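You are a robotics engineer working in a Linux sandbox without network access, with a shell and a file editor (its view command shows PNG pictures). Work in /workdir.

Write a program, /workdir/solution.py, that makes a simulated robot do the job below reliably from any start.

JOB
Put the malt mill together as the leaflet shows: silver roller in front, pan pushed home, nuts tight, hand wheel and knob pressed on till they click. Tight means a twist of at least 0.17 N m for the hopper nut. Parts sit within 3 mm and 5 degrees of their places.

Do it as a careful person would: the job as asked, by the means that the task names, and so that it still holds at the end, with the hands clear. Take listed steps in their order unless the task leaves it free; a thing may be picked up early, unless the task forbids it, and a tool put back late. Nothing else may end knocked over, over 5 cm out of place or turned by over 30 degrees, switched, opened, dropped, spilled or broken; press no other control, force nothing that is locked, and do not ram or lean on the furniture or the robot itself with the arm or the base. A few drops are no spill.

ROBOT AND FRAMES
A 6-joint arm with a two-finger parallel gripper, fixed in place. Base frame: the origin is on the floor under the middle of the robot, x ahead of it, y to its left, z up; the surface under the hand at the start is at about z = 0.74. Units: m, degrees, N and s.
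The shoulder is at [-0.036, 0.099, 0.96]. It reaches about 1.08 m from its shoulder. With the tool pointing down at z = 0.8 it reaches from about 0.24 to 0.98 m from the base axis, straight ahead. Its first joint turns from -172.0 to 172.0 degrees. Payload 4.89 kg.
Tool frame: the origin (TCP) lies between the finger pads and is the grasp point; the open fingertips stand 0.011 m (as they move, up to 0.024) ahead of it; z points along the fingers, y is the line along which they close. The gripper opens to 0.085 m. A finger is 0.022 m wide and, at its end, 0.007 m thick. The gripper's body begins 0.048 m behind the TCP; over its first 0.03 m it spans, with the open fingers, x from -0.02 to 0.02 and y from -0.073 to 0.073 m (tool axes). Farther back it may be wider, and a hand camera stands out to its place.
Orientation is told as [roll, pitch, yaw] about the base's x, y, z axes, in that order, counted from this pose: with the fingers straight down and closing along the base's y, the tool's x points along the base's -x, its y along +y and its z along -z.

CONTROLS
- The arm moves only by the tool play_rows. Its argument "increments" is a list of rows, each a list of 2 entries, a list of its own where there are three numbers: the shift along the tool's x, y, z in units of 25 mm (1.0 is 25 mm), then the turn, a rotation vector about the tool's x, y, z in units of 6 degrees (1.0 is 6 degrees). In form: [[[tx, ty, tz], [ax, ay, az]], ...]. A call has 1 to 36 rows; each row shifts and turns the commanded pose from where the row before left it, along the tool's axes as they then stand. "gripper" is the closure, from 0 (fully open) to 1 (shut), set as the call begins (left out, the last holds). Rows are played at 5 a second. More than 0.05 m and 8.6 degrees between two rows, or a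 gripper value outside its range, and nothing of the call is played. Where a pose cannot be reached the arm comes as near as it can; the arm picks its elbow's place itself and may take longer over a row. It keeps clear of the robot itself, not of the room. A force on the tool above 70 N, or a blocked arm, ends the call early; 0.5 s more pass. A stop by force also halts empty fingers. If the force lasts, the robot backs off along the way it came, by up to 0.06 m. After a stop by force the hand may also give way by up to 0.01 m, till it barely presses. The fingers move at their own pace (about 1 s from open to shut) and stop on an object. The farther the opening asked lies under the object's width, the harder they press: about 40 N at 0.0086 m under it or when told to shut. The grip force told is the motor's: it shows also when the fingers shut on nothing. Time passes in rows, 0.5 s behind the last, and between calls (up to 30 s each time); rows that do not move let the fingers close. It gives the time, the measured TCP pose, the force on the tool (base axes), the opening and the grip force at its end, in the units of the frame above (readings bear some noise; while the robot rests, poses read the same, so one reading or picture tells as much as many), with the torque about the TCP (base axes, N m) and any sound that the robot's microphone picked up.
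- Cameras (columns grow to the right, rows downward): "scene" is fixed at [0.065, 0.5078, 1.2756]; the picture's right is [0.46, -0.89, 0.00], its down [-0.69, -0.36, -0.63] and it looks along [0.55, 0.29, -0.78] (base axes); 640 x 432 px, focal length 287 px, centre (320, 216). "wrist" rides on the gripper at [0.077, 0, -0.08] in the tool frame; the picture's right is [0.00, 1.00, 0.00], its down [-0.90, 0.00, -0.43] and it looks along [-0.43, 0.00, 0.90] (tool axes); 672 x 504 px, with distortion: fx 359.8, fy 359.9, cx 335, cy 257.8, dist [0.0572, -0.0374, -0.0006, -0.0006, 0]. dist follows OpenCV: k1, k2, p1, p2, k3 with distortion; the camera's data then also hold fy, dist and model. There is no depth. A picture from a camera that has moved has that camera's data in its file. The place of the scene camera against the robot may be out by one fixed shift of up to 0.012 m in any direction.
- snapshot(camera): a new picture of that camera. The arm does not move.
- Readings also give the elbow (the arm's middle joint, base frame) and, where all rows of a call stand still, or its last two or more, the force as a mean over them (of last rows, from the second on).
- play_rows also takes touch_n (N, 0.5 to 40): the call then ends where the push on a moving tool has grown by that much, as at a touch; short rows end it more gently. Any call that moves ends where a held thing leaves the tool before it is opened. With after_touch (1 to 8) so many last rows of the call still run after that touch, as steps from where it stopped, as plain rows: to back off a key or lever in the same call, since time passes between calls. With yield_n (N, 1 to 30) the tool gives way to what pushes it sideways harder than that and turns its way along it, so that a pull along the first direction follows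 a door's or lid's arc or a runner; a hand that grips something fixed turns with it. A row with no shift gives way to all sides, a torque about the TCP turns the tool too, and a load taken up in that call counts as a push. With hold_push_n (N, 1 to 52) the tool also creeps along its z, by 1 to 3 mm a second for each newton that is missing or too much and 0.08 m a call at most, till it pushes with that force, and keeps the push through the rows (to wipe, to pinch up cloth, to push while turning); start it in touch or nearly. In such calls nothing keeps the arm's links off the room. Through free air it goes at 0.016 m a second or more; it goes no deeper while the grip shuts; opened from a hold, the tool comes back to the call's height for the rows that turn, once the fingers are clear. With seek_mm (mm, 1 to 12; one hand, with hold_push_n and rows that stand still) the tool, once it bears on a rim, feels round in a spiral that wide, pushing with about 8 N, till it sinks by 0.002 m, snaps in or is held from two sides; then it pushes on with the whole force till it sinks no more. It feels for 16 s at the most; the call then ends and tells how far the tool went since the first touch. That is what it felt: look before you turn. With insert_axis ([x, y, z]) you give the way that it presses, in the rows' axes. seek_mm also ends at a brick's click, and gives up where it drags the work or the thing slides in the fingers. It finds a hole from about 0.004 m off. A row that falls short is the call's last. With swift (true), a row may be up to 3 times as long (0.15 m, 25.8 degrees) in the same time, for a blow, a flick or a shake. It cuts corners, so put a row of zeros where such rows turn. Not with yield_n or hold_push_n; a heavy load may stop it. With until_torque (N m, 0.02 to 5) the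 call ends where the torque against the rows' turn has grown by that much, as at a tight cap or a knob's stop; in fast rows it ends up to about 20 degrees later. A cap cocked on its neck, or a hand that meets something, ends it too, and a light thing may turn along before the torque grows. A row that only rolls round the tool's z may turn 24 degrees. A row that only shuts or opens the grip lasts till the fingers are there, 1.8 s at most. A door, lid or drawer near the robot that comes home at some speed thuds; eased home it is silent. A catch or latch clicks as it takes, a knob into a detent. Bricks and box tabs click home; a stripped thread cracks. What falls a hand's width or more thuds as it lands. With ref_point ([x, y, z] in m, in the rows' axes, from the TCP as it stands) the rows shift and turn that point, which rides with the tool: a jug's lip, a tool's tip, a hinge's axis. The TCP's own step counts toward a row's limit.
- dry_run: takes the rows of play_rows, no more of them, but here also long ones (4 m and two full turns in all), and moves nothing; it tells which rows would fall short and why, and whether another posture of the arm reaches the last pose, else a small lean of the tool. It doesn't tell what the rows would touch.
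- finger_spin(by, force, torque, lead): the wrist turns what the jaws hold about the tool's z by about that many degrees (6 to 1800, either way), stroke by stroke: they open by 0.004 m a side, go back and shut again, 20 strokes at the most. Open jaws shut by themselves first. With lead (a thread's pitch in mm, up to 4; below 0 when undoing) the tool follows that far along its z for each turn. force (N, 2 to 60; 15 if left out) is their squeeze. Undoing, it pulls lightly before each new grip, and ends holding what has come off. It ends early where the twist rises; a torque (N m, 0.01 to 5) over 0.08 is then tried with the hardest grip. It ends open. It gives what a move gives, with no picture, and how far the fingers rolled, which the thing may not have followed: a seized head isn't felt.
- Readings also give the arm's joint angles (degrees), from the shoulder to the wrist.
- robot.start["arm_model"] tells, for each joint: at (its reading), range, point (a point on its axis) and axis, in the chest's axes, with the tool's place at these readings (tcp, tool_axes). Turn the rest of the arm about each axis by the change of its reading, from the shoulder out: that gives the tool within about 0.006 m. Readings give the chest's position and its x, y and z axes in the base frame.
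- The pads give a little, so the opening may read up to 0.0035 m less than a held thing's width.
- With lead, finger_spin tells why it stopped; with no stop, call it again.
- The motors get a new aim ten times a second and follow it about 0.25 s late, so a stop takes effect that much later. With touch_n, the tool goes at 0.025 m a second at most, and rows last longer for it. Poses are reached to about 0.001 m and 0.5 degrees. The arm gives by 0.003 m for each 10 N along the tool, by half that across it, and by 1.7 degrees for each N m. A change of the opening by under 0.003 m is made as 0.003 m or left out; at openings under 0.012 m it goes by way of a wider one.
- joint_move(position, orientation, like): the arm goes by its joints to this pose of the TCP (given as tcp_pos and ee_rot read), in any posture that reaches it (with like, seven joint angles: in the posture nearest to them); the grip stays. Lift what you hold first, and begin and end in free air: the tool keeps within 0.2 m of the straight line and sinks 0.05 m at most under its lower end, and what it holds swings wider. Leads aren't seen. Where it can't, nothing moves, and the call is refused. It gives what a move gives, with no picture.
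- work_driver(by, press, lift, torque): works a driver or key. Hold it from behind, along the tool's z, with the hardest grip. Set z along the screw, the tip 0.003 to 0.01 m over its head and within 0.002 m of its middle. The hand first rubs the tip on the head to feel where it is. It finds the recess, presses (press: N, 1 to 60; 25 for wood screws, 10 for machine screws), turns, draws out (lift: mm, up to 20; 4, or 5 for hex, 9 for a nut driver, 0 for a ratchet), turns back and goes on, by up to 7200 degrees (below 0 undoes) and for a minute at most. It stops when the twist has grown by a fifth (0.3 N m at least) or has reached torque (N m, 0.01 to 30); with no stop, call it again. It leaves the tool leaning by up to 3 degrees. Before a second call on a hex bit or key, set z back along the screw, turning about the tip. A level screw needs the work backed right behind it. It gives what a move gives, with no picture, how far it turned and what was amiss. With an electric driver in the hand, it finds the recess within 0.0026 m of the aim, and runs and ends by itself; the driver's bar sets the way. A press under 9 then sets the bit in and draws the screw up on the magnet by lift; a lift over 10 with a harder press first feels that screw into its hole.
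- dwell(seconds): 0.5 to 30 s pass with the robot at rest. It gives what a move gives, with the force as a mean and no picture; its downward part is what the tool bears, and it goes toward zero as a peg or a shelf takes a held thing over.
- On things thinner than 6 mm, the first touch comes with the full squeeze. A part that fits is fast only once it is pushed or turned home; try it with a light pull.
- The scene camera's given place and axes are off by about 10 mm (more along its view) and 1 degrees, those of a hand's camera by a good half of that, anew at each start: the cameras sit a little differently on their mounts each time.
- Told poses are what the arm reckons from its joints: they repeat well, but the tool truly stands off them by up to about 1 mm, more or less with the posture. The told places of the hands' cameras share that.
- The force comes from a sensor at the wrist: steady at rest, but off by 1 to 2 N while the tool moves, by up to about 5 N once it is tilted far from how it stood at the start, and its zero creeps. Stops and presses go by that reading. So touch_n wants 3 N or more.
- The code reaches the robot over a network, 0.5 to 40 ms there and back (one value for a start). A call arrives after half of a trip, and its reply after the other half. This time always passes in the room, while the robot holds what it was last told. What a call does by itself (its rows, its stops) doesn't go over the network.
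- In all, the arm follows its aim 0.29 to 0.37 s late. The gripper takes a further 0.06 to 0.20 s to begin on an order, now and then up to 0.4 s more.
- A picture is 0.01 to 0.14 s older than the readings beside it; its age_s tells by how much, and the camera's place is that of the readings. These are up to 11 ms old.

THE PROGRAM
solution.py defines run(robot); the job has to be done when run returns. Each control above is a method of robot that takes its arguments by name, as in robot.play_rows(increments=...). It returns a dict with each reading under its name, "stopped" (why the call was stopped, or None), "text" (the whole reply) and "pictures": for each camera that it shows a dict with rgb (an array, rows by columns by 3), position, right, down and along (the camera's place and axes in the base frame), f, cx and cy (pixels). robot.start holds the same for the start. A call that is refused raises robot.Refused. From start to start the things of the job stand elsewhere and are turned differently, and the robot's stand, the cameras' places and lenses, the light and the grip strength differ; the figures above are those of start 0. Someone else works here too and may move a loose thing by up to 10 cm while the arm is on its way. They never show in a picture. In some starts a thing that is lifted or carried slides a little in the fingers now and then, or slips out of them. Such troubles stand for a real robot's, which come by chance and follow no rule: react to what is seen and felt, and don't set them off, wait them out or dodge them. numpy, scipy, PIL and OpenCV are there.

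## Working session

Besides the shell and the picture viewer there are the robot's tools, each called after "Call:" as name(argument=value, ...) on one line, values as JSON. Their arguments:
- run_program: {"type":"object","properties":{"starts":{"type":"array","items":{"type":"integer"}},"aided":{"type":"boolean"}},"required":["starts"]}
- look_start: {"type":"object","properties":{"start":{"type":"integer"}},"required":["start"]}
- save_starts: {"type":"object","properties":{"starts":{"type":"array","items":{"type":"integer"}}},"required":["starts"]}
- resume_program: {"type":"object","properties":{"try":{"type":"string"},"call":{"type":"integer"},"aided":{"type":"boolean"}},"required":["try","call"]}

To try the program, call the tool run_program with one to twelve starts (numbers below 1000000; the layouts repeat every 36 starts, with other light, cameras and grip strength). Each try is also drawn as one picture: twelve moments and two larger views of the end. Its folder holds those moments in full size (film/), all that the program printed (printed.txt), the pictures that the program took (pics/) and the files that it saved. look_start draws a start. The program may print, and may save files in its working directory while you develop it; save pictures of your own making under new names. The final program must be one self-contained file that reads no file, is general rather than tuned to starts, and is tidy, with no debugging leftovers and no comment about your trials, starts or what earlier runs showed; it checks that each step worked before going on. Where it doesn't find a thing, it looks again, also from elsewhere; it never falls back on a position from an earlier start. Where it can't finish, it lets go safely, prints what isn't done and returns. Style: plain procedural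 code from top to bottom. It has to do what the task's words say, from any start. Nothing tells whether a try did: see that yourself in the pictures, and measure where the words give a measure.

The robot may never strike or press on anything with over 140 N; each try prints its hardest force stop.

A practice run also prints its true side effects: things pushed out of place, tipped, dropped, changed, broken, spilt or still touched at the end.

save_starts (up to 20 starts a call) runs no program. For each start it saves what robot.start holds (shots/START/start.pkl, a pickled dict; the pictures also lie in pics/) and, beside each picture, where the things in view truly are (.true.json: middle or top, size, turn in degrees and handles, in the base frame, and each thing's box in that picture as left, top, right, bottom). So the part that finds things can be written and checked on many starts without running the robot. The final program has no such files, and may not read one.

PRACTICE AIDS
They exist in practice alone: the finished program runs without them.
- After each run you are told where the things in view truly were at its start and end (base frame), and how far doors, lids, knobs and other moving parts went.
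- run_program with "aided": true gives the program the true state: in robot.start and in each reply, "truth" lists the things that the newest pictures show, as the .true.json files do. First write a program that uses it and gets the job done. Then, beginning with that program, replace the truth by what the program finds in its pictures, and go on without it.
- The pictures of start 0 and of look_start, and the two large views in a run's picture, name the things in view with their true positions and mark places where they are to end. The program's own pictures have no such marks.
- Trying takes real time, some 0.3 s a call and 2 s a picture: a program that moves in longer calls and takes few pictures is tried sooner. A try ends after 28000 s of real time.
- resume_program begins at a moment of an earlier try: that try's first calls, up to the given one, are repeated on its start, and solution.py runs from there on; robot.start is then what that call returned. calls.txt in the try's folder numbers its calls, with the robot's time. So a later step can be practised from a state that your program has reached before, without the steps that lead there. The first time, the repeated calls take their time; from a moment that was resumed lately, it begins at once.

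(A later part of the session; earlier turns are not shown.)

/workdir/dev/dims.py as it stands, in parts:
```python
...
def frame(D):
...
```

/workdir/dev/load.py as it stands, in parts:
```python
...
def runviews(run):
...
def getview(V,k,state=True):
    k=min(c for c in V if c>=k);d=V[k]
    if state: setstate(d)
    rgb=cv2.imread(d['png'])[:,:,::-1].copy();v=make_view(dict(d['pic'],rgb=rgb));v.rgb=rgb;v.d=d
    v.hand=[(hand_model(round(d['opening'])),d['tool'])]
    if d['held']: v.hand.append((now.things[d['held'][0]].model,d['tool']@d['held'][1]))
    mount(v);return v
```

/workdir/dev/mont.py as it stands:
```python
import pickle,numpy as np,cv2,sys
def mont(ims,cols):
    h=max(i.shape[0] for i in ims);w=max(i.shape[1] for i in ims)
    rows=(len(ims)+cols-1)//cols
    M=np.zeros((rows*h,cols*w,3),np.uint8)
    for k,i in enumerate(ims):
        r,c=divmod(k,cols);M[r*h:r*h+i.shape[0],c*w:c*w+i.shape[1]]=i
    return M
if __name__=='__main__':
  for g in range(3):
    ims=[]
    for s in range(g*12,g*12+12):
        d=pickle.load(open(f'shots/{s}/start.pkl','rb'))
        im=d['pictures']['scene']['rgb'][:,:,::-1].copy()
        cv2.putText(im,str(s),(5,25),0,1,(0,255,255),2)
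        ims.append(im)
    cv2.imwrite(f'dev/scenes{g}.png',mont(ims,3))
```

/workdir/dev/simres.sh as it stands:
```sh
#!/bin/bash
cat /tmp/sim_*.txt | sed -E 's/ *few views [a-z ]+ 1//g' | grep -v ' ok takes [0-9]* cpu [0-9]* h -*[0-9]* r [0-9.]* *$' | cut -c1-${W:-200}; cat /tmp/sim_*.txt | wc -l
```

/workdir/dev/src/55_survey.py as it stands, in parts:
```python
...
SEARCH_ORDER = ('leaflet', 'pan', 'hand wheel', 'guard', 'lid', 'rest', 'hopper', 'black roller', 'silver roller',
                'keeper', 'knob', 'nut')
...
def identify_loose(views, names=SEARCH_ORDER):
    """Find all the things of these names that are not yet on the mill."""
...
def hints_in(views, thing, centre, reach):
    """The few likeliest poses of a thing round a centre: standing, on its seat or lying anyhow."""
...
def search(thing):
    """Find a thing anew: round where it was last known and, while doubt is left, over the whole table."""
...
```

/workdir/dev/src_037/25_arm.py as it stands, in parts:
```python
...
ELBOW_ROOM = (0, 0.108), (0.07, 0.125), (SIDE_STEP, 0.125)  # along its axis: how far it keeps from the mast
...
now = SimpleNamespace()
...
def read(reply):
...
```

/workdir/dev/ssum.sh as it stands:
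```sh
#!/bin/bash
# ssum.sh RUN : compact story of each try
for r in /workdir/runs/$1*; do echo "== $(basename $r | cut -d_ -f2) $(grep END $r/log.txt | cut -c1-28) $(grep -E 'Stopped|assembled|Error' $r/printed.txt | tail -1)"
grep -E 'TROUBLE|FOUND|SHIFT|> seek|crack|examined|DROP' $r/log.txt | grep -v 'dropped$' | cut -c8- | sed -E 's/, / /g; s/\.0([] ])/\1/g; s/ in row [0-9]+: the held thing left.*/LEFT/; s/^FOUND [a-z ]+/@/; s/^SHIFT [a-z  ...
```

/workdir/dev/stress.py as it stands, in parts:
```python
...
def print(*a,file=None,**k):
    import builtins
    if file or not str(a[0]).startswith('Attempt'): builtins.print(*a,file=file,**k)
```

Call:
run_program(starts=[102,174,642,104,110,112,113,114,115,116,117,118])

```text
start 102: the program ran to its end; ended at 1919 s after 885 calls; force stops 0; side effects: none; picture: runs/037_start102/film.png
truly, at the start (base frame, m): mill frame middle [0.405, -0.606, 0.808], turned -156.0 degrees; grist pan middle [0.416, -0.362, 0.761], turned -135.0 degrees; drive roller middle [0.208, -0.818, 0.762], turned 147.0 degrees; idle roller middle [0.29, -0.843, 0.762], turned 147.0 degrees; bearing keeper middle [0.101, -0.648, 0.755], turned 34.0 degrees; bearing keeper middle [0.26, -0.694, 0.755], turned -128.0 degrees; malt hopper middle [0.678, -0.636, 0.777], turned 99.0 degrees; finger guard middle [0.538, -0.455, 0.751], turned -164.0 degrees; hopper lid middle [0.592, -0.212, 0.753], turned 95.0 degrees; hopper nut middle [0.281, -0.418, 0.752], turned 62.0 degrees; hopper nut middle [0.227, -0.465, 0.752], turned -73.0 degrees; hand wheel middle [0.035, -0.731, 0.76], turned 38.0 degrees; roller knob middle [0.676, -0.28, 0.753], turned 12.0 degrees
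truly, at the end (base frame, m): mill frame middle [0.434, -0.567, 0.808], turned -138.0 degrees; grist pan middle [0.422, -0.556, 0.773], turned -138.0 degrees; drive roller middle [0.413, -0.563, 0.825], turned -48.0 degrees; idle roller middle [0.454, -0.571, 0.825], turned 132.0 degrees; bearing keeper middle [0.387, -0.609, 0.846], turned -138.0 degrees; bearing keeper middle [0.482, -0.524, 0.846], turned 42.0 degrees; malt hopper middle [0.434, -0.568, 0.898], turned 42.0 degrees; hopper lid middle [0.433, -0.568, 0.942], turned 42.0 degrees; hopper nut middle [0.386, -0.61, 0.877], turned 150.0 degrees; hopper nut middle [0.481, -0.524, 0.877], turned -153.0 degrees; hand wheel middle [0.035, -0.731, 0.76], turned 38.0 degrees; roller knob middle [0.518, -0.513, 0.825], turned -48.0 degrees
Stopped: no attempt with the knob worked.
Not fitted: knob, hand wheel.

start 174: the program ran to its end; ended at 1868 s after 668 calls; force stops 0; side effects: mm nut0 on the floor; picture: runs/037_start174/film.png
truly, at the start (base frame, m): mill frame middle [0.405, -0.605, 0.808], turned -156.0 degrees; grist pan middle [0.416, -0.362, 0.761], turned -135.0 degrees; drive roller middle [0.209, -0.818, 0.762], turned 147.0 degrees; idle roller middle [0.29, -0.843, 0.762], turned 147.0 degrees; bearing keeper middle [0.101, -0.648, 0.755], turned 34.0 degrees; bearing keeper middle [0.26, -0.694, 0.755], turned -128.0 degrees; malt hopper middle [0.678, -0.636, 0.777], turned 99.0 degrees; finger guard middle [0.538, -0.455, 0.751], turned -164.0 degrees; hopper lid middle [0.592, -0.212, 0.753], turned 95.0 degrees; hopper nut middle [0.281, -0.418, 0.752], turned 62.0 degrees; hopper nut middle [0.228, -0.465, 0.752], turned -73.0 degrees; hand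 wheel middle [0.035, -0.731, 0.76], turned 38.0 degrees; roller knob middle [0.676, -0.28, 0.753], turned 12.0 degrees
truly, at the end (base frame, m): mill frame middle [0.405, -0.605, 0.808], turned -156.0 degrees; grist pan middle [0.399, -0.592, 0.773], turned -156.0 degrees; drive roller middle [0.387, -0.595, 0.825], turned -65.0 degrees; idle roller middle [0.423, -0.615, 0.825], turned 114.0 degrees; bearing keeper middle [0.464, -0.579, 0.846], turned 25.0 degrees; bearing keeper middle [0.348, -0.632, 0.846], turned -156.0 degrees; malt hopper middle [0.406, -0.606, 0.898], turned 25.0 degrees; finger guard middle [0.538, -0.455, 0.751], turned -164.0 degrees; hopper lid middle [0.592, -0.212, 0.753], turned 95.0 degrees; hopper nut middle [0.228, -0.465, 0.752], turned -73.0 degrees; hand wheel middle [0.035, -0.731, 0.76], turned 38.0 degrees; roller knob middle [0.676, -0.28, 0.753], turned 12.0 degrees
Stopped: no attempt with the nut worked.
Not fitted: nut, nut, guard, lid, knob, hand wheel.

start 642: the program ran to its end; ended at 1058 s after 488 calls; force stops 0; side effects: mm keeper0 on the floor; picture: runs/037_start642/film.png
truly, at the start (base frame, m): mill frame middle [0.405, -0.606, 0.808], turned -156.0 degrees; grist pan middle [0.416, -0.362, 0.761], turned -135.0 degrees; drive roller middle [0.208, -0.818, 0.762], turned 147.0 degrees; idle roller middle [0.29, -0.843, 0.762], turned 147.0 degrees; bearing keeper middle [0.101, -0.648, 0.755], turned 34.0 degrees; bearing keeper middle [0.26, -0.694, 0.755], turned -128.0 degrees; malt hopper middle [0.678, -0.636, 0.777], turned 99.0 degrees; finger guard middle [0.538, -0.455, 0.751], turned -164.0 degrees; hopper lid middle [0.592, -0.212, 0.753], turned 95.0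 degrees; hopper nut middle [0.281, -0.418, 0.752], turned 62.0 degrees; hopper nut middle [0.227, -0.465, 0.752], turned -73.0 degrees; hand wheel middle [0.035, -0.731, 0.76], turned 38.0 degrees; roller knob middle [0.676, -0.28, 0.753], turned 12.0 degrees
truly, at the end (base frame, m): mill frame middle [0.405, -0.606, 0.808], turned -156.0 degrees; grist pan middle [0.398, -0.592, 0.773], turned -156.0 degrees; drive roller middle [0.387, -0.595, 0.825], turned -66.0 degrees; idle roller middle [0.422, -0.616, 0.825], turned 114.0 degrees; bearing keeper middle [0.26, -0.694, 0.755], turned -128.0 degrees; malt hopper middle [0.678, -0.636, 0.777], turned 99.0 degrees; finger guard middle [0.538, -0.455, 0.751], turned -164.0 degrees; hopper lid middle [0.592, -0.212, 0.753], turned 95.0 degrees; hopper nut middle [0.281, -0.418, 0.752], turned 62.0 degrees; hopper nut middle [0.227, -0.465, 0.752], turned -73.0 degrees; hand wheel middle [0.035, -0.731, 0.76], turned 38.0 degrees; roller knob middle [0.676, -0.28, 0.753], turned 12.0 degrees
Stopped: no attempt with the keeper worked.
Not fitted: keeper, keeper, hopper, nut, nut, guard, lid, knob, hand wheel.

start 104: the program did not end by itself; ended at 184 s after 89 calls; force stops 0; side effects: none; picture: runs/037_start104/film.png
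truly, at the start (base frame, m): mill frame middle [0.603, 0.59, 0.808], turned -52.0 degrees; grist pan middle [0.323, 0.591, 0.761], turned -166.0 degrees; drive roller middle [0.752, 0.357, 0.762], turned -116.0 degrees; idle roller middle [0.766, 0.441, 0.762], turned -116.0 degrees; bearing keeper middle [0.46, 0.546, 0.755], turned -49.0 degrees; bearing keeper middle [0.735, 0.226, 0.755], turned -21.0 degrees; malt hopper middle [0.476, 0.907, 0.777], turned -148.0 degrees; finger guard middle [0.466, 0.698, 0.751], turned -145.0 degrees; hopper lid middle [0.236, 0.872, 0.753], turned -109.0 degrees; hopper nut middle [0.395, 0.663, 0.752], turned 113.0 degrees; hopper nut middle [0.557, 0.454, 0.752], turned -111.0 degrees; hand wheel middle [0.618, 0.242, 0.76], turned -114.0 degrees; roller knob middle [0.348, 0.729, 0.753], turned 137.0 degrees; roller rest middle [0.759, 0.399, 0.745], turned -25.0 degrees
truly, at the end (base frame, m): mill frame middle [0.604, 0.57, 0.808], turned -44.0 degrees; grist pan middle [0.199, 0.327, 0.027], turned 26.0 degrees; idle roller middle [0.766, 0.441, 0.762], turned -116.0 degrees; bearing keeper middle [0.46, 0.546, 0.755], turned -49.0 degrees; malt hopper middle [0.476, 0.907, 0.777], turned -148.0 degrees; finger guard middle [0.466, 0.698, 0.751], turned -145.0 degrees; hopper lid middle [0.236, 0.872, 0.753], turned -109.0 degrees; hopper nut middle [0.395, 0.663, 0.752], turned 113.0 degrees; hopper nut middle [0.557, 0.454, 0.752], turned -111.0 degrees; hand wheel middle [0.618, 0.242, 0.76], turned -114.0 degrees; roller knob middle [0.348, 0.729, 0.753], turned 137.0 degrees

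start 110: the program ran to its end; ended at 1716 s after 821 calls; force stops 0; side effects: none; picture: runs/037_start110/film.png
truly, at the start (base frame, m): mill frame middle [0.494, 0.644, 0.808], turned 33.0 degrees; grist pan middle [0.262, 0.676, 0.761], turned -164.0 degrees; drive roller middle [0.663, 0.386, 0.762], turned -108.0 degrees; idle roller middle [0.667, 0.471, 0.762], turned -108.0 degrees; bearing keeper middle [0.457, 0.303, 0.755], turned 131.0 degrees; bearing keeper middle [0.522, 0.472, 0.755], turned -2.0 degrees; malt hopper middle [0.365, 0.878, 0.777], turned -154.0 degrees; finger guard middle [0.053, 0.741, 0.751], turned 170.0 degrees; hopper lid middle [0.088, 0.957, 0.753], turned -53.0 degrees; hopper nut middle [0.285, 0.543, 0.752], turned 163.0 degrees; hopper nut middle [0.397, 0.454, 0.752], turned 73.0 degrees; hand wheel middle [0.559, 0.302, 0.76], turned 133.0 degrees; roller knob middle [0.102, 0.814, 0.753], turned 73.0 degrees; roller rest middle [0.665, 0.429, 0.745], turned -18.0 degrees
truly, at the end (base frame, m): mill frame middle [0.435, 0.604, 0.808], turned -32.0 degrees; grist pan middle [0.426, 0.591, 0.773], turned -31.0 degrees; drive roller middle [0.435, 0.584, 0.825], turned 58.0 degrees; idle roller middle [0.434, 0.623, 0.825], turned -122.0 degrees; bearing keeper middle [0.489, 0.571, 0.846], turned 148.0 degrees; bearing keeper middle [0.38, 0.638, 0.846], turned -31.0 degrees; malt hopper middle [0.435, 0.604, 0.898], turned 149.0 degrees; hopper lid middle [0.435, 0.603, 0.942], turned -31.0 degrees; hopper nut middle [0.38, 0.638, 0.877], turned 40.0 degrees; hopper nut middle [0.489, 0.57, 0.877], turned -172.0 degrees; hand wheel middle [0.514, 0.535, 0.825], turned -123.0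 degrees; roller knob middle [0.36, 0.669, 0.825], turned 58.0 degrees
The mill is assembled.

start 112: the program ran to its end; ended at 1967 s after 910 calls; force stops 0; side effects: none; picture: runs/037_start112/film.png
truly, at the start (base frame, m): mill frame middle [0.458, 0.715, 0.808], turned -131.0 degrees; grist pan middle [0.252, 0.676, 0.761], turned -53.0 degrees; drive roller middle [0.519, 0.44, 0.762], turned -163.0 degrees; idle roller middle [0.59, 0.486, 0.762], turned -163.0 degrees; bearing keeper middle [0.374, 0.544, 0.755], turned 139.0 degrees; bearing keeper middle [0.448, 0.356, 0.755], turned 88.0 degrees; malt hopper middle [0.339, 0.881, 0.777], turned 147.0 degrees; finger guard middle [0.125, 0.691, 0.751], turned -32.0 degrees; hopper lid middle [0.061, 0.789, 0.753], turned -57.0 degrees; hopper nut middle [0.331, 0.611, 0.752], turned -31.0 degrees; hopper nut middle [0.353, 0.39, 0.752], turned -108.0 degrees; hand wheel middle [0.558, 0.253, 0.76], turned 126.0 degrees; roller knob middle [0.198, 0.758, 0.753], turned 157.0 degrees; roller rest middle [0.555, 0.463, 0.745], turned -73.0 degrees
truly, at the end (base frame, m): mill frame middle [0.456, 0.654, 0.808], turned -48.0 degrees; grist pan middle [0.444, 0.644, 0.773], turned -48.0 degrees; drive roller middle [0.451, 0.635, 0.825], turned 42.0 degrees; idle roller middle [0.461, 0.673, 0.825], turned 42.0 degrees; bearing keeper middle [0.413, 0.702, 0.846], turned 132.0 degrees; bearing keeper middle [0.498, 0.607, 0.846], turned 132.0 degrees; malt hopper middle [0.455, 0.655, 0.898], turned 132.0 degrees; hopper lid middle [0.457, 0.654, 0.942], turned -48.0 degrees; hopper nut middle [0.413, 0.701, 0.877], turned -163.0 degrees; hopper nut middle [0.499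, 0.606, 0.877], turned -45.0 degrees; hand wheel middle [0.513, 0.566, 0.825], turned 43.0 degrees; roller knob middle [0.403, 0.737, 0.825], turned -138.0 degrees; roller rest middle [0.555, 0.463, 0.745], turned -73.0 degrees
The mill is assembled.

start 113: the program ran to its end; ended at 1871 s after 868 calls; force stops 0; side effects: none; picture: runs/037_start113/film.png
truly, at the start (base frame, m): mill frame middle [0.391, 0.636, 0.808], turned 37.0 degrees; grist pan middle [0.241, 0.73, 0.761], turned -168.0 degrees; drive roller middle [0.551, 0.43, 0.762], turned -146.0 degrees; idle roller middle [0.606, 0.494, 0.762], turned -146.0 degrees; bearing keeper middle [0.464, 0.387, 0.755], turned 140.0 degrees; bearing keeper middle [0.398, 0.338, 0.755], turned 59.0 degrees; malt hopper middle [0.366, 0.829, 0.777], turned 46.0 degrees; finger guard middle [0.2, 0.849, 0.751], turned -40.0 degrees; hopper lid middle [0.024, 0.846, 0.753], turned 165.0 degrees; hopper nut middle [0.316, 0.512, 0.752], turned 111.0 degrees; hopper nut middle [0.404, 0.434, 0.752], turned -44.0 degrees; hand wheel middle [0.524, 0.303, 0.76], turned 61.0 degrees; roller knob middle [0.307, 0.929, 0.753], turned -102.0 degrees
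truly, at the end (base frame, m): mill frame middle [0.391, 0.615, 0.808], turned -28.0 degrees; grist pan middle [0.384, 0.602, 0.773], turned -28.0 degrees; drive roller middle [0.392, 0.596, 0.825], turned -118.0 degrees; idle roller middle [0.39, 0.635, 0.825], turned -118.0 degrees; bearing keeper middle [0.447, 0.586, 0.846], turned -28.0 degrees; bearing keeper middle [0.335, 0.645, 0.846], turned -28.0 degrees; malt hopper middle [0.39, 0.615, 0.898], turned -28.0 degrees; hopper lid middle [0.39, 0.615, 0.942], turned 152.0 degrees; hopper nut middle [0.334, 0.645, 0.877], turned -10.0 degrees; hopper nut middle [0.447, 0.585, 0.877], turned 110.0 degrees; hand wheel middle [0.475, 0.551, 0.825], turned 62.0 degrees; roller knob middle [0.313, 0.676, 0.825], turned 62.0 degrees
The mill is assembled.

start 114: the program ran to its end; ended at 1632 s after 800 calls; force stops 0; side effects: none; picture: runs/037_start114/film.png
truly, at the start (base frame, m): mill frame middle [0.376, 0.587, 0.808], turned 82.0 degrees; grist pan middle [0.155, 0.535, 0.761], turned -55.0 degrees; drive roller middle [0.556, 0.303, 0.762], turned -135.0 degrees; idle roller middle [0.597, 0.377, 0.762], turned -135.0 degrees; bearing keeper middle [0.489, 0.474, 0.755], turned -38.0 degrees; bearing keeper middle [0.371, 0.35, 0.755], turned -36.0 degrees; malt hopper middle [0.229, 0.765, 0.777], turned 175.0 degrees; finger guard middle [0.096, 0.63, 0.751], turned -33.0 degrees; hopper lid middle [-0.059, 0.781, 0.753], turned -156.0 degrees; hopper nut middle [0.212, 0.409, 0.752], turned 101.0 degrees; hopper nut middle [0.288, 0.472, 0.752], turned 159.0 degrees; hand wheel middle [0.49, 0.224, 0.76], turned 87.0 degrees; roller knob middle [0.109, 0.883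, 0.753], turned 100.0 degrees
truly, at the end (base frame, m): mill frame middle [0.376, 0.588, 0.808], turned -28.0 degrees; grist pan middle [0.368, 0.575, 0.773], turned -28.0 degrees; drive roller middle [0.377, 0.569, 0.825], turned 62.0 degrees; idle roller middle [0.374, 0.607, 0.825], turned -118.0 degrees; bearing keeper middle [0.432, 0.558, 0.846], turned -27.0 degrees; bearing keeper middle [0.319, 0.618, 0.846], turned -28.0 degrees; malt hopper middle [0.375, 0.589, 0.898], turned 152.0 degrees; hopper lid middle [0.374, 0.589, 0.942], turned 152.0 degrees; hopper nut middle [0.319, 0.618, 0.877], turned -14.0 degrees; hopper nut middle [0.432, 0.558, 0.877], turned -133.0 degrees; hand wheel middle [0.46, 0.525, 0.825], turned -118.0 degrees; roller knob middle [0.297, 0.647, 0.825], turned -118.0 degrees
The mill is assembled.

start 115: the program ran to its end; ended at 1353 s after 640 calls; force stops 0; side effects: none; picture: runs/037_start115/film.png
truly, at the start (base frame, m): mill frame middle [0.437, 0.584, 0.808], turned 120.0 degrees; grist pan middle [0.189, 0.523, 0.761], turned -17.0 degrees; drive roller middle [0.599, 0.333, 0.762], turned -134.0 degrees; idle roller middle [0.639, 0.408, 0.762], turned -134.0 degrees; bearing keeper middle [0.379, 0.264, 0.755], turned -110.0 degrees; bearing keeper middle [0.282, 0.495, 0.755], turned -37.0 degrees; malt hopper middle [0.35, 0.85, 0.777], turned 17.0 degrees; finger guard middle [0.244, 0.717, 0.751], turned 48.0 degrees; hopper lid middle [0.137, 0.793, 0.753], turned -71.0 degrees; hopper nut middle [0.235, 0.423, 0.752], turned 134.0 degrees; hopper nut middle [0.274, 0.394, 0.752], turned 101.0 degrees; hand wheel middle [0.563, 0.172, 0.76], turned 50.0 degrees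; roller knob middle [0.081, 0.704, 0.753], turned 143.0 degrees
truly, at the end (base frame, m): mill frame middle [0.437, 0.585, 0.808], turned -32.0 degrees; grist pan middle [0.429, 0.572, 0.773], turned -32.0 degrees; drive roller middle [0.437, 0.565, 0.825], turned 58.0 degrees; idle roller middle [0.437, 0.605, 0.825], turned -123.0 degrees; bearing keeper middle [0.383, 0.619, 0.846], turned -32.0 degrees; bearing keeper middle [0.491, 0.551, 0.846], turned -32.0 degrees; malt hopper middle [0.437, 0.585, 0.898], turned -32.0 degrees; hopper lid middle [0.437, 0.585, 0.942], turned -32.0 degrees; hopper nut middle [0.491, 0.551, 0.877], turned -159.0 degrees; hopper nut middle [0.383, 0.619, 0.877], turned -39.0 degrees; hand wheel middle [0.516, 0.515, 0.825], turned -123.0 degrees; roller knob middle [0.364, 0.651, 0.825], turned 57.0 degrees
The mill is assembled.

start 116: the program ran to its end; ended at 1719 s after 622 calls; force stops 0; side effects: mm drive on the floor; picture: runs/037_start116/film.png
truly, at the start (base frame, m): mill frame middle [0.489, 0.54, 0.808], turned 51.0 degrees; grist pan middle [0.244, 0.533, 0.761], turned -50.0 degrees; drive roller middle [0.687, 0.344, 0.762], turned -117.0 degrees; idle roller middle [0.704, 0.427, 0.762], turned -117.0 degrees; bearing keeper middle [0.432, 0.282, 0.755], turned 174.0 degrees; bearing keeper middle [0.482, 0.337, 0.755], turned -147.0 degrees; malt hopper middle [0.413, 0.866, 0.777], turned 81.0 degrees; finger guard middle [0.151, 0.606, 0.751], turned 96.0 degrees; hopper lid middle [0.218, 0.769, 0.753], turned -119.0 degrees; hopper nut middle [0.348, 0.47, 0.752], turned 169.0 degrees; hopper nut middle [0.36, 0.399, 0.752], turned 80.0 degrees; hand wheel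 middle [0.674, 0.193, 0.76], turned -43.0 degrees; roller knob middle [0.142, 0.891, 0.753], turned -32.0 degrees; roller rest middle [0.696, 0.385, 0.745], turned -27.0 degrees
truly, at the end (base frame, m): mill frame middle [0.49, 0.539, 0.808], turned -38.0 degrees; grist pan middle [0.481, 0.528, 0.773], turned -38.0 degrees; drive roller middle [0.43, -0.037, 0.016], turned 87.0 degrees; idle roller middle [0.49, 0.559, 0.825], turned -128.0 degrees; bearing keeper middle [0.432, 0.282, 0.755], turned 174.0 degrees; bearing keeper middle [0.481, 0.338, 0.755], turned -147.0 degrees; malt hopper middle [0.413, 0.866, 0.777], turned 81.0 degrees; finger guard middle [0.151, 0.606, 0.751], turned 96.0 degrees; hopper lid middle [0.218, 0.769, 0.753], turned -119.0 degrees; hopper nut middle [0.353, 0.353, 0.752], turned -66.0 degrees; hopper nut middle [0.362, 0.329, 0.752], turned 179.0 degrees; hand wheel middle [0.674, 0.193, 0.76], turned -43.0 degrees; roller knob middle [0.142, 0.891, 0.753], turned -32.0 degrees
Stopped: no attempt with the silver roller worked.
Not fitted: silver roller, keeper, keeper, hopper, nut, nut, guard, lid, knob, hand wheel.

start 117: the program ran to its end; ended at 1455 s after 720 calls; force stops 0; side effects: none; picture: runs/037_start117/film.png
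truly, at the start (base frame, m): mill frame middle [0.39, 0.537, 0.808], turned -86.0 degrees; grist pan middle [0.145, 0.611, 0.761], turned -20.0 degrees; drive roller middle [0.543, 0.355, 0.762], turned -150.0 degrees; idle roller middle [0.602, 0.416, 0.762], turned -150.0 degrees; bearing keeper middle [0.379, 0.326, 0.755], turned 83.0 degrees; bearing keeper middle [0.639, 0.257, 0.755], turned 139.0 degrees; malt hopper middle [0.235, 0.734, 0.777], turned -54.0 degrees; finger guard middle [-0.076, 0.779, 0.751], turned -171.0 degrees; hopper lid middle [0.14, 0.863, 0.753], turned -53.0 degrees; hopper nut middle [0.249, 0.386, 0.752], turned 116.0 degrees; hopper nut middle [0.309, 0.372, 0.752], turned -30.0 degrees; hand wheel middle [0.471, 0.229, 0.76], turned -92.0 degrees; roller knob middle [0.047, 0.728, 0.753], turned 130.0 degrees
truly, at the end (base frame, m): mill frame middle [0.39, 0.538, 0.808], turned -32.0 degrees; grist pan middle [0.382, 0.525, 0.773], turned -32.0 degrees; drive roller middle [0.391, 0.518, 0.825], turned 58.0 degrees; bearing keeper middle [0.335, 0.572, 0.846], turned 148.0 degrees; bearing keeper middle [0.445, 0.504, 0.846], turned 148.0 degrees; malt hopper middle [0.39, 0.538, 0.898], turned -31.0 degrees; hopper lid middle [0.39, 0.539, 0.942], turned -31.0 degrees; hopper nut middle [0.336, 0.571, 0.877], turned 8.0 degrees; hopper nut middle [0.445, 0.504, 0.877], turned 46.0 degrees; hand wheel middle [0.47, 0.469, 0.825], turned -128.0 degrees; roller knob middle [0.316, 0.602, 0.825], turned -121.0 degrees; roller rest middle [0.572, 0.386, 0.745], turned -59.0 degrees
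The mill is assembled.

start 118: the program ran to its end; ended at 1110 s after 553 calls; force stops 0; side effects: mm keeper0 on the floor; picture: runs/037_start118/film.png
truly, at the start (base frame, m): mill frame middle [0.607, 0.517, 0.808], turned -118.0 degrees; grist pan middle [0.346, 0.572, 0.761], turned -47.0 degrees; drive roller middle [0.787, 0.367, 0.762], turned -141.0 degrees; idle roller middle [0.836, 0.436, 0.762], turned -141.0 degrees; bearing keeper middle [0.476, 0.346, 0.755], turned -140.0 degrees; bearing keeper middle [0.644, 0.306, 0.755], turned -16.0 degrees; malt hopper middle [0.471, 0.709, 0.777], turned 89.0 degrees; finger guard middle [0.244, 0.623, 0.751], turned 167.0 degrees; hopper lid middle [0.165, 0.901, 0.753], turned -52.0 degrees; hopper nut middle [0.416, 0.474, 0.752], turned -82.0 degrees; hopper nut middle [0.448, 0.414, 0.752], turned 88.0 degrees; hand wheel middle [0.744, 0.236, 0.76], turned 112.0 degrees; roller knob middle [0.307, 0.804, 0.753], turned 168.0 degrees
truly, at the end (base frame, m): mill frame middle [0.567, 0.477, 0.808], turned -47.0 degrees; grist pan middle [0.555, 0.468, 0.773], turned -47.0 degrees; drive roller middle [0.562, 0.457, 0.825], turned 43.0 degrees; idle roller middle [0.571, 0.496, 0.825], turned -137.0 degrees; bearing keeper middle [0.644, 0.306, 0.755], turned -16.0 degrees; malt hopper middle [0.471, 0.709, 0.777], turned 89.0 degrees; finger guard middle [0.244, 0.623, 0.751], turned 167.0 degrees; hopper lid middle [0.165, 0.901, 0.753], turned -52.0 degrees; hopper nut middle [0.416, 0.474, 0.752], turned -82.0 degrees; hopper nut middle [0.448, 0.414, 0.752], turned 88.0 degrees; hand wheel middle [0.744, 0.236, 0.76], turned 112.0 degrees; roller knob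 middle [0.307, 0.804, 0.753], turned 168.0 degrees
Stopped: no attempt with the keeper worked.
Not fitted: keeper, keeper, hopper, nut, nut, guard, lid, knob, hand wheel.
```

```bash
cd /workdir
tail -12 runs/037_start104/printed.txt; tail -5 runs/037_start104/log.txt | cut -c1-200; for s in 174 642 104 116 118; do grep -E 'DROP|TROUBLE' runs/037_start$s/log.txt | grep -A1 DROP | tail -2 | cut -c1-140; done; W=600 dev/ssum.sh 037_start102; dev/simres.sh
```

```text
 184.2       stray pan [693.0, 650.0, 907.0] 0.28
 184.2       stray pan [685.0, 566.0, 979.0] 0.27
 184.2       odd pan [0.37, 0.06]
 184.2       odd pan [0.37, 0.06]
 184.2       poses pan [0.47, 0.39, 0.0, 0.0, 0.0] 0.48 [-3.0, -12.0, 34.0] share 0.47 tilt 10
 571.9 DROP nut 3 48
 571.9 TROUBLE nut [35.0, -222.0, 179.0] dropped
 227.6 DROP keeper 17 38
 227.6 TROUBLE keeper [110.0, -16.0, 212.0] dropped
 126.1 DROP pan 26 63
 126.1 TROUBLE pan [-135.0, -284.0, 164.0] dropped
 378.6 DROP silver roller 20 57
 378.6 TROUBLE silver roller [193.0, -208.0, 170.0] dropped
 261.0 DROP keeper 13 32
 261.0 TROUBLE keeper [-5.0, -74.0, 216.0] dropped
== start102 1918.7 END cpu 362 #885 moun Stopped: no attempt with the knob worked.
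ex pan 0.59 0.71
black roller @[-473 255 16]t6 NOGET @[-10 16 85]t1
keeper @[169 20 15]t0
keeper @[294 -89 16]t0
guard @[-153 -66 12]t0
knob @[-204 34 13]t180 sh 28->91 @[-186 -20 14]t91 sh 28->30 @[-198 -103 13]t0 > seek #771 > seek #784 !knob: the mill is not where it was !knob: the frame was not found again !knob: the frame was not found again !knob: the frame was not found again !knob: the frame was not found again !knob: the frame was not found again !knob: the frame was not found again !knob: the frame was not found again !knob: the frame was not found again !knob: the frame was not found again !knob: the frame was not found again 

225
```

```bash
cd /workdir && free -m; cat /sys/fs/cgroup/memory.max /sys/fs/cgroup/memory.events 2>/dev/null; dmesg 2>/dev/null | tail -3; ls -la runs/037_start104; tail -3 runs/037_start104/calls.txt | cut -c1-200; cat runs/037_start104/printed.txt; grep -n -A40 'DROP pan' runs/037_start104/log.txt | grep -v odd | cut -c1-150 | head -12; tail -32 runs/037_start104/log.txt | grep -v odd | cut -c1-150
```

```text
               total        used        free      shared  buff/cache   available
Mem:            3984         485        3148          13         596        3499
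Swap:              0           0           0
total 1572
drwxr-xr-x   4 agent agent    4096 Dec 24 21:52 .
drwxr-xr-x 106 agent agent    4096 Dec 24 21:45 ..
-rw-r--r--   1 agent agent    1772 Jan  1  1970 calls.txt
drwxr-xr-x   2 agent agent    4096 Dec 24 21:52 film
-rw-r--r--   1 agent agent 1301430 Jan  1  1970 film.png
-rw-r--r--   1 agent agent    7840 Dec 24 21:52 log.txt
drwxr-xr-x   2 agent agent    4096 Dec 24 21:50 pics
-rw-r--r--   1 agent agent       0 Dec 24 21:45 printed.txt
-rw-r--r--   1 agent agent  103424 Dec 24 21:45 solution.py
-rw-r--r--   1 agent agent    4947 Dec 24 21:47 state_31.pkl
-rw-r--r--   1 agent agent    4947 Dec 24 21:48 state_48.pkl
-rw-r--r--   1 agent agent  153076 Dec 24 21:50 views.pkl
87 181.2 s snapshot
88 184.2 s play_rows
89 184.2 s snapshot
100: 126.1 DROP pan 26 63
101- 126.1 TROUBLE pan [-135.0, -284.0, 164.0] dropped
102- 126.1 > clear_hand #61 cpu 29
103- 129.6 #62 8 {'touch_n': 12.0} F [-0.1, 0.6, -0.8] w 0.0  
104- 129.6 > find_mill #62 cpu 29
105- 135.3 #65 look
106- 135.3    fit frame [0.0, -0.2, 0.1, 0.0, -0.0, -0.0] 0.87
107- 135.3 > search pan #65 cpu 30
108- 138.8 #67 look
109- 141.5 #69 look
110- 144.3 #71 look
111- 144.3        pan 0.11 0.20 [396.0, 690.0, 735.0] -111
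 184.2    fit black roller [0.0, 0.1, -0.1, -0.0, -0.0, -0.0] 0.87
 184.2        silver roller 0.58 0.33 [745.0, 352.0, 737.0] 90
 184.2        silver roller 0.56 0.33 [719.0, 360.0, 736.0] 72
 184.2        silver roller 0.51 0.84 [742.0, 362.0, 746.0] -25
 184.2    fit silver roller [0.1, -0.1, -0.1, 0.0, 0.0, -0.0] 0.83
 184.2        keeper 0.67 0.92 [460.0, 546.0, 741.0] 131
 184.2    fit keeper [-0.0, 0.0, -0.3, 0.0, -0.0, 0.0] 0.90
 184.2        keeper 0.43 0.88 [736.0, 225.0, 740.0] 159
 184.2    fit keeper [0.2, 0.0, -0.2, -0.0, 0.0, -0.0] 0.90
 184.2        knob 0.79 0.86 [349.0, 730.0, 741.0] 0
 184.2    fit knob [0.1, -0.0, -0.1, 0.0, -0.0, 0.0] 0.86
 184.2        nut 0.71 0.86 [395.0, 663.0, 741.0] 1
 184.2    fit nut [-0.0, -0.0, -0.0, 0.0, -0.0, 0.0] 0.86
 184.2        nut 0.69 0.81 [558.0, 454.0, 742.0] -1
 184.2    fit nut [0.0, 0.0, 0.1, 0.0, -0.0, 0.0] 0.81
 184.2        pan 0.29 0.41 [735.0, 388.0, 735.0] 163
 184.2       stray pan [725.0, 810.0, 787.0] 0.81
 184.2       stray pan [793.0, 862.0, 751.0] 0.57
 184.2       stray pan [677.0, 730.0, 787.0] 0.50
 184.2       stray pan [973.0, 506.0, 787.0] 0.34
 184.2       stray pan [693.0, 650.0, 907.0] 0.28
 184.2       stray pan [685.0, 566.0, 979.0] 0.27
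 184.2       poses pan [0.47, 0.39, 0.0, 0.0, 0.0] 0.48 [-3.0, -12.0, 34.0] share 0.47 tilt 10
```

```bash
cd /workdir && pkill -f dev/sim.py; cat > /tmp/a.py <<'E'
exec(open('/workdir/dev/load.py').read())
import resource
V=runviews('037_start104/');ks=[k for k in V if k>71];print(ks)
views=[getview(V,k) for k in ks];VERB=False
pan=now.parts[0];pan.pose=None
print(resource.getrusage(0).ru_maxrss/1e3);t=time.time()
identify_loose(views,[n for n in SEARCH_ORDER[1:] if n!='pan']);print(resource.getrusage(0).ru_maxrss/1e3,time.time()-t)
VERB=True
_L=LOG
def LOG(*a):
    if 'odd' not in a[0]: print(*a,'%.0f MB %.1f s'%(resource.getrusage(0).ru_maxrss/1e3,time.time()-t))
print(len(hints_in(views,pan,now.frame.pose[:3,3],0.76)))
E
python3 /tmp/a.py 2>&1 | tail -20; echo rc $?
```

```text
[73, 75, 77, 79, 81, 83, 85, 87, 89]
150.984
329.94 11.724422931671143
       pan 0.29 0.41 [735.0, 388.0, 735.0] 163 335 MB 13.3 s
      stray pan [725.0, 810.0, 787.0] 0.81 447 MB 16.0 s
      stray pan [793.0, 862.0, 751.0] 0.57 627 MB 16.3 s
      stray pan [677.0, 730.0, 787.0] 0.50 627 MB 16.3 s
      stray pan [973.0, 506.0, 787.0] 0.34 627 MB 16.4 s
      stray pan [693.0, 650.0, 907.0] 0.28 627 MB 16.5 s
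      stray pan [685.0, 566.0, 979.0] 0.27 627 MB 16.6 s
      poses pan [0.47, 0.36, 0.0, 0.0, 0.0] 0.48 [-3.0, -12.0, 34.0] share 0.47 tilt 10 627 MB 23.7 s
      poses pan [0.0, 0.0, 0.0, 0.0, 0.0] 0.00 [-70.0, 284.0, 51.0] share 0.78 tilt 108 627 MB 30.1 s
      poses pan [0.0, 0.0, 0.0, 0.0, 0.0] 0.00 [-66.0, 220.0, 88.0] share 0.34 tilt 88 627 MB 40.1 s
      poses pan [0.0, 0.0, 0.0, 0.0, 0.0] 0.00 [2.0, 137.0, 152.0] share 0.39 tilt 108 627 MB 50.4 s
      poses pan [0.0, 0.0, 0.0, 0.0, 0.0] 0.00 [93.0, 38.0, 233.0] share 0.46 tilt 149 627 MB 58.0 s
0
rc 0
```

```bash
cd /workdir && awk '/#760/,/frame was not found again/' runs/037_start102/log.txt | grep -v -E 'odd|look$' | sed 's/, / /g' | cut -c1-170 | head -75
```

```text
(no output)
```

```bash
cd /workdir && n=$(grep -n 'seek #771' runs/037_start102/log.txt | cut -d: -f1); sed -n "$((n-16)),$((n+62))p" runs/037_start102/log.txt | grep -v -E 'odd' | sed 's/, / /g' | cut -c1-170
```

```text
1629.5 #761 11 {'touch_n': 8.0} F [0.2 1.2 -1.8] w 46.5  
1629.5 #762 look
1629.5    fit knob [-0.0 0.2 0.1 -0.0 -0.0 -1.5] 0.72
1632.9 #764 6 {'touch_n': 14.0} F [0.3 1.7 -2.6] w 27.9  
1632.9 #765 look
1632.9    tight [0.1 0.5 1.1 0.0 0.0 0.0] 0.82
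1632.9    in hand [0.1 0.5 1.1 0.0 0.0 0.0] 0.82
1632.9 > line_up #765 cpu 299
1640.4 #767 look
1640.4    fit frame [1.1 -0.3 -0.2 -0.0 -0.0 -0.2] 0.72
1640.4    tight [-0.1 -0.3 2.5 0.0 -0.0 0.0] 0.78
1640.4    in hand [-0.1 -0.3 2.5 0.0 -0.0 0.0] 0.78
1648.3 #770 25 {'touch_n': 10.0} F [1.5 0.2 2.5] w 27.9 stopped in row 25: force on the tool chan {'heard': 'snap'}
1650.2 #771 6 {'touch_n': 10.0} F [1.2 0.6 2.1] w 27.9 stopped in row 6: force on the tool chang 
1650.2 way [3.0 -0.3 -1.2]
1650.2 > seek #771 cpu 300
1656.3 #772 2 {'seek_mm': 3.0 'hold_push_n': 10.0 'insert_axis': [-0.71 0.01 0.71]} F [1.5 1.9 -0.6] w 27.9 stopped in row 2: it sank and bears again or is held from two 
1658.1 #773 6 {'touch_n': 10.0} F [0.5 0.0 -1.4] w 27.9 stopped in row 6: force on the tool chang 
1659.9 #774 6 {'touch_n': 10.0} F [-0.1 0.6 -1.6] w 27.9 stopped in row 6: force on the tool chang 
1659.9 way [3.1 -0.5 -1.5]
1661.8 #775 10 {'touch_n': 15.0} F [0.6 0.7 -1.7] w 27.9 stopped in row 7: force on the tool chang {'heard': 'pop'}
1664.3 #776 9 {'touch_n': 15.0} F [-1.5 0.1 -1.4] w 27.9  
1664.3 > line_up #776 cpu 300
1667.5 #778 look
1667.5    fit frame [0.2 0.5 -0.2 -0.0 -0.0 -0.0] 0.75
1667.5    tight [-0.1 0.2 0.4 -0.0 0.0 -0.0] 0.69
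1667.5    in hand [-0.1 0.2 0.4 -0.0 0.0 -0.0] 0.69
1672.0 #780 25 {'touch_n': 10.0} F [-1.5 -1.1 -0.2] w 27.9 stopped in row 14: force on the tool chan 
1674.1 #781 17 {'touch_n': 10.0} F [-0.4 0.0 -1.2] w 27.9 stopped in row 8: force on the tool chang 
1676.0 #782 13 {'touch_n': 10.0} F [-2.2 0.2 2.5] w 27.9 stopped in row 7: force on the tool chang 
1678.7 #783 9 {'touch_n': 10.0} F [1.0 0.1 2.5] w 27.9 stopped in row 9: force on the tool chang {'heard': 'snap'}
1680.4 #784 6 {'touch_n': 10.0} F [1.3 0.1 2.7] w 27.9 stopped in row 6: force on the tool chang 
1680.4 way [3.2 0.0 -1.5]
1680.4 > seek #784 cpu 300
1688.2 #785 2 {'seek_mm': 3.0 'hold_push_n': 10.0 'insert_axis': [-0.71 0.0 0.71]} F [2.2 -0.1 -3.1] w 27.9 stopped in row 2: ank and bears again or {'the tool went since
1690.2 #786 7 {'touch_n': 10.0} F [0.9 0.1 -3.0] w 27.9 stopped in row 7: force on the tool chang 
1692.1 #787 7 {'touch_n': 10.0} F [1.0 0.4 -3.4] w 27.9 stopped in row 7: force on the tool chang 
1692.1 way [3.3 0.6 -3.1]
1693.9 #788 10 {'touch_n': 15.0} F [-0.9 -0.3 -3.1] w 27.9 stopped in row 6: force on the tool chang 
1695.5 #789 9 {'touch_n': 15.0} F [-1.8 -0.9 -4.0] w 27.9 stopped in row 6: force on the tool chang 
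1695.5 > line_up #789 cpu 300
1700.0 #791 look
1700.0 TROUBLE knob [-140.0 16.0 107.0] the mill is not where it was
1700.0 > clear_hand #791 cpu 300
1700.0 > set_down #791 cpu 300
1703.6 #792 33 {} F [-0.2 0.1 -1.1] w 18.3 stopped in row 14: the held thing left the tool; the commanded pose is now the measured one 
1707.1 #793 7 {'touch_n': 12.0} F [-1.0 0.6 -1.9] w 18.3  
1707.1 > find_mill #793 cpu 300
1714.9 #796 look
1717.8 #798 look
1720.8 #800 look
1723.6 #802 look
1723.6        frame 0.17 0.27 [412.0 -547.0 735.0] 43
1723.6        frame 0.16 0.26 [420.0 -555.0 741.0] -143
1723.6        frame 0.16 0.20 [406.0 -530.0 739.0] -165
1723.6        frame 0.16 0.23 [417.0 -543.0 737.0] -114
1723.6        frame 0.15 0.22 [396.0 -543.0 737.0] -129
1723.6        frame 0.14 0.21 [452.0 -526.0 738.0] -158
1723.6        frame 0.13 0.21 [476.0 -545.0 740.0] -13
1723.6        frame 0.13 0.19 [477.0 -530.0 739.0] 137
1723.6        frame 0.13 0.19 [401.0 -599.0 739.0] -78
1723.6        frame 0.13 0.18 [397.0 -590.0 739.0] 94
1723.6        frame 0.13 0.17 [487.0 -519.0 740.0] 158
1723.6        frame 0.13 0.21 [464.0 -526.0 737.0] 15
1723.6        frame 0.13 0.16 [349.0 -541.0 739.0] -165
1723.6        frame 0.12 0.21 [410.0 -606.0 737.0] -48
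1723.6        frame 0.12 0.16 [391.0 -503.0 739.0] 29
1723.6        frame 0.12 0.17 [432.0 -494.0 741.0] -149
1723.6        frame 0.12 0.16 [430.0 -486.0 739.0] -108
1723.6        frame 0.12 0.17 [383.0 -602.0 739.0] -34
1723.6        frame 0.12 0.18 [408.0 -605.0 739.0] 137
1723.6        frame 0.12 0.17 [353.0 -598.0 740.0] -21
1723.6 TROUBLE knob [105.0 -73.0 246.0] the frame was not found again
1723.6 > clear_hand #802 cpu 307
1733.0 #803 8 {'touch_n': 12.0} F [0.9 0.3 0.0] w 85.2  
1733.0 > find_mill #803 cpu 307
1735.8 #805 look
1738.6 #807 look
```

```bash
cd /workdir && cat > dev/ways.py <<'E'
import re,glob,sys
names=sys.argv[1].split(',')
for run in sys.argv[2:]:
  for r in sorted(glob.glob('/workdir/runs/%s*_start*'%run)):
    t=open(r+'/log.txt').read()
    for blk in t.split('> mount_part ')[1:]:
        n=blk.split(' #')[0]
        if n not in names or ' way ' not in blk: continue
        blk=blk[blk.rfind('> take',0,blk.find(' way ')):]
        o=[]
        for l in blk.split('\n'):
            m=re.search(r'(in hand|way|seated [a-z ]+|fit frame) \[([^]]*)\] ?([\d.]*)',l)
            if m: o.append(m.group(1)[0]+'('+' '.join(m.group(2).split(', ')[:3])+')'+m.group(3)[1:])
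            if 'heard' in l: o.append(l.split("'heard': ")[1].strip("'}"))
            if '> seek' in l: o.append('SEEK')
        print(r.split('start')[1],n[:4],' '.join(o)[:190])
E
python3 dev/ways.py knob 035 037; python3 dev/ways.py 'hand wheel' 035
```

```text
48 knob i(0.6 0.1 1.2).89 f(0.7 -1.2 -0.8).86 i(-0.4 -0.0 0.3).89 snap w(0.4 0.1 -1.1) f(-0.3 0.0 -0.0).85 s(0.6 0.0 0.9).87
53 knob i(0.7 0.1 1.7).93 f(0.1 -0.3 -0.4).94 i(-0.3 -0.2 0.2).93 snap w(1.1 0.2 -0.8) f(0.7 -0.0 0.2).96 s(0.2 -0.2 1.5).83
61 knob i(-0.4 0.2 0.8).95 f(-0.2 -1.2 -0.9).72 i(-0.8 -0.0 0.9).84 snap w(0.7 0.0 -0.6) f(0.3 0.2 0.1).84 s(0.8 0.1 1.2).86
62 knob i(0.3 -0.1 0.9).80 f(-0.3 -0.2 -0.4).72 i(-0.2 -0.1 1.5).87 snap w(0.7 0.2 -1.0) f(0.2 0.0 0.2).85 s(1.1 0.1 1.1).83
63 knob f(0.4 0.5 -0.2).89
63 knob i(-0.1 0.2 1.0).83 f(-0.6 -0.9 -0.3).70 i(-0.7 -0.1 0.7).85 snap w(0.5 -0.0 -0.5) f(0.4 0.4 0.1).84 s(1.0 0.3 1.2).86
64 knob i(0.4 0.2 0.6).93 f(-0.1 0.2 -0.3).84 i(-0.4 -0.5 1.1).80 snap w(-0.1 0.4 -0.6) f(-0.1 0.1 -0.1).87 s(0.8 -0.4 1.3).84
65 knob i(0.5 -0.4 1.8).90 f(1.0 1.0 0.2).90 i(-0.5 0.2 0.4).86 snap w(2.3 0.3 -0.4) SEEK w(2.1 -0.4 -0.6) f(-1.1 0.2 0.0).89 s(0.2 -0.1 1.6).85
66 knob i(0.1 -0.1 1.0).90 f(1.4 -0.8 -0.1).83 i(-0.1 0.2 0.9).84 f(0.0 -0.0 -0.1).82 i(-0.1 -0.3 -0.2).86 snap w(2.2 -0.1 -0.7) SEEK w(2.2 -0.6 -0.4) f(-0.7 0.7 0.3).85 s(0.5 0.5 1.2).81
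67 knob i(0.2 0.0 1.7).94 f(0.5 -0.8 -0.6).83 i(-0.5 0.0 0.6).85 snap w(0.3 0.2 -0.7) f(-0.1 0.0 0.0).87 s(0.5 0.2 0.9).85
69 knob i(-0.2 0.0 1.7).90 f(-0.5 0.9 -0.1).77 i(-0.4 -0.2 0.7).79 snap w(0.4 0.3 -0.7) f(-0.3 0.4 0.5).87 s(0.7 -0.4 1.1).84
70 knob i(0.1 0.1 1.1).96 f(1.0 0.4 -0.2).88 i(-0.4 -0.0 0.6).85 snap w(0.7 0.3 -0.8) f(-0.7 -0.0 0.2).88 s(0.6 -0.4 1.1).88
102 knob i(0.1 0.5 1.1).82 f(1.1 -0.3 -0.2).72 i(-0.1 -0.3 2.5).78 snap w(3.0 -0.3 -1.2) SEEK w(3.1 -0.5 -1.5) pop f(0.2 0.5 -0.2).75 i(-0.1 0.2 0.4).69 snap w(3.2 0.0 -1.5) SEEK w(3.3 0.6 -3.1)
110 knob i(0.0 0.1 2.3).81 f(-1.2 -0.0 -0.1).84 i(-0.5 -0.2 0.7).82 snap w(1.0 0.2 -0.5) f(-0.1 0.5 0.4).83 s(1.1 -0.2 1.3).78
112 knob i(0.1 -0.2 0.8).96 f(0.3 -1.0 -0.6).77 i(-0.1 0.1 0.5).94 snap w(0.2 0.1 -0.8) f(0.4 0.5 -0.1).80 s(1.0 0.4 1.2).82
113 knob i(0.1 -0.0 1.5).93 f(2.2 0.0 -0.2).91 i(-1.2 0.2 0.4).86 snap w(2.0 -0.1 0.5) SEEK w(2.3 0.5 -0.5) pop f(0.0 0.1 -0.0).98 i(0.2 0.0 -0.2).89 snap w(2.3 0.1 0.6) SEEK w(2.4 0.5 -1.3) pop f(0.
113 knob i(-0.3 0.0 -0.0).00 f(0.2 -0.5 0.2).89 i(-0.7 -0.1 1.0).94 snap w(-0.4 -0.5 -1.0) f(-0.3 0.2 0.0).88 s(0.9 0.5 -0.1).97
114 knob i(0.2 0.0 1.7).86 f(-0.3 -1.1 -0.6).83 i(-0.6 -0.2 0.3).84 w(12.5 0.3 -0.3) SEEK snap w(0.3 0.4 -1.3) f(-0.3 0.3 -0.2).85 s(0.9 -0.4 1.0).83
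115 knob i(0.1 0.2 1.2).96 f(-0.4 -0.3 -0.6).84 i(-0.3 -0.1 0.7).99 snap w(0.2 -0.9 -1.2) f(-0.3 -0.1 0.3).84 s(0.6 0.5 1.0).88
117 knob i(-0.0 0.2 0.1).91 f(-0.2 -0.4 0.0).86 i(0.3 0.3 0.3).83 snap w(-0.9 0.7 -0.1) f(0.0 -0.1 -0.1).88 s(0.8 -0.6 -0.0).97
48 hand i(-0.3 -0.0 -0.0).83 f(-2.6 0.9 0.4).89 i(-0.2 -0.1 0.5).70 snap w(-1.9 0.5 -0.7) SEEK w(-2.0 1.9 -2.1) f(1.0 -0.7 0.3).90 s(-0.6 -0.2 1.5).84
53 hand i(0.0 -0.2 0.3).92 f(-0.7 0.1 0.2).86 i(0.7 -0.2 0.8).94 snap w(0.4 -0.3 -0.1) f(-0.2 -0.1 -0.1).89 s(-0.5 0.2 -0.3).95
61 hand i(0.1 0.4 0.4).86 f(0.3 -0.5 0.5).75 i(0.2 -0.1 0.9).88 snap w(0.4 -0.0 -0.4) f(-0.0 -0.1 -0.0).80 s(-0.5 0.3 -0.2).88
62 hand i(-0.1 -0.1 -0.3).86 f(-0.8 -0.8 -0.5).85 i(0.8 0.2 0.8).75 snap w(0.1 0.3 -1.1) f(-0.1 -0.2 -0.3).88 s(-0.3 -0.4 1.0).81
63 hand i(-0.6 0.2 0.2).89 f(0.1 0.1 0.1).78 i(-0.0 0.4 0.7).88 snap w(0.5 0.4 -0.0) f(-0.4 -0.1 -0.0).76 s(-0.2 -0.2 -0.1).84
64 hand i(-0.7 -0.3 0.6).88 f(0.1 0.3 0.3).84 i(0.5 0.2 0.6).93 snap w(0.3 -0.4 -0.5) f(-0.1 -0.3 -0.1).83 s(-0.1 0.8 -0.4).81
65 hand i(0.1 0.4 0.3).88 f(-1.7 -0.0 -0.4).84 i(0.6 0.2 1.1).89 snap w(-0.4 0.2 0.0) f(-0.3 -0.7 -0.4).94 s(0.1 -0.7 0.6).88
66 hand f(-0.0 0.0 -0.2).91
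66 hand i(-0.5 0.1 0.2).88 f(-1.9 -0.8 -0.1).80 i(0.2 -0.2 0.9).88 snap w(-1.0 -0.1 -0.3) f(-0.1 0.2 -0.1).93 s(-0.1 0.1 0.7).90
67 hand i(-0.7 -0.1 0.3).86 f(-0.4 0.2 0.7).80 i(-0.5 0.2 0.8).90 snap w(0.4 -0.2 -0.8) f(-0.5 0.1 -0.0).84 s(-0.6 0.3 -0.1).88
69 hand i(-0.7 -0.0 -0.2).88 f(0.2 -0.1 -0.3).78 i(0.7 0.0 0.8).88 snap w(0.5 -0.3 -0.5) f(0.1 -0.4 -0.1).85 s(-0.7 0.2 -0.3).85
70 hand i(0.0 -0.0 0.3).91 f(-1.2 0.4 -0.3).87 i(0.8 -0.2 1.1).89 snap w(-1.3 0.0 -0.1) f(-0.1 -0.0 -0.1).96 s(-0.2 -0.0 1.0).89
```

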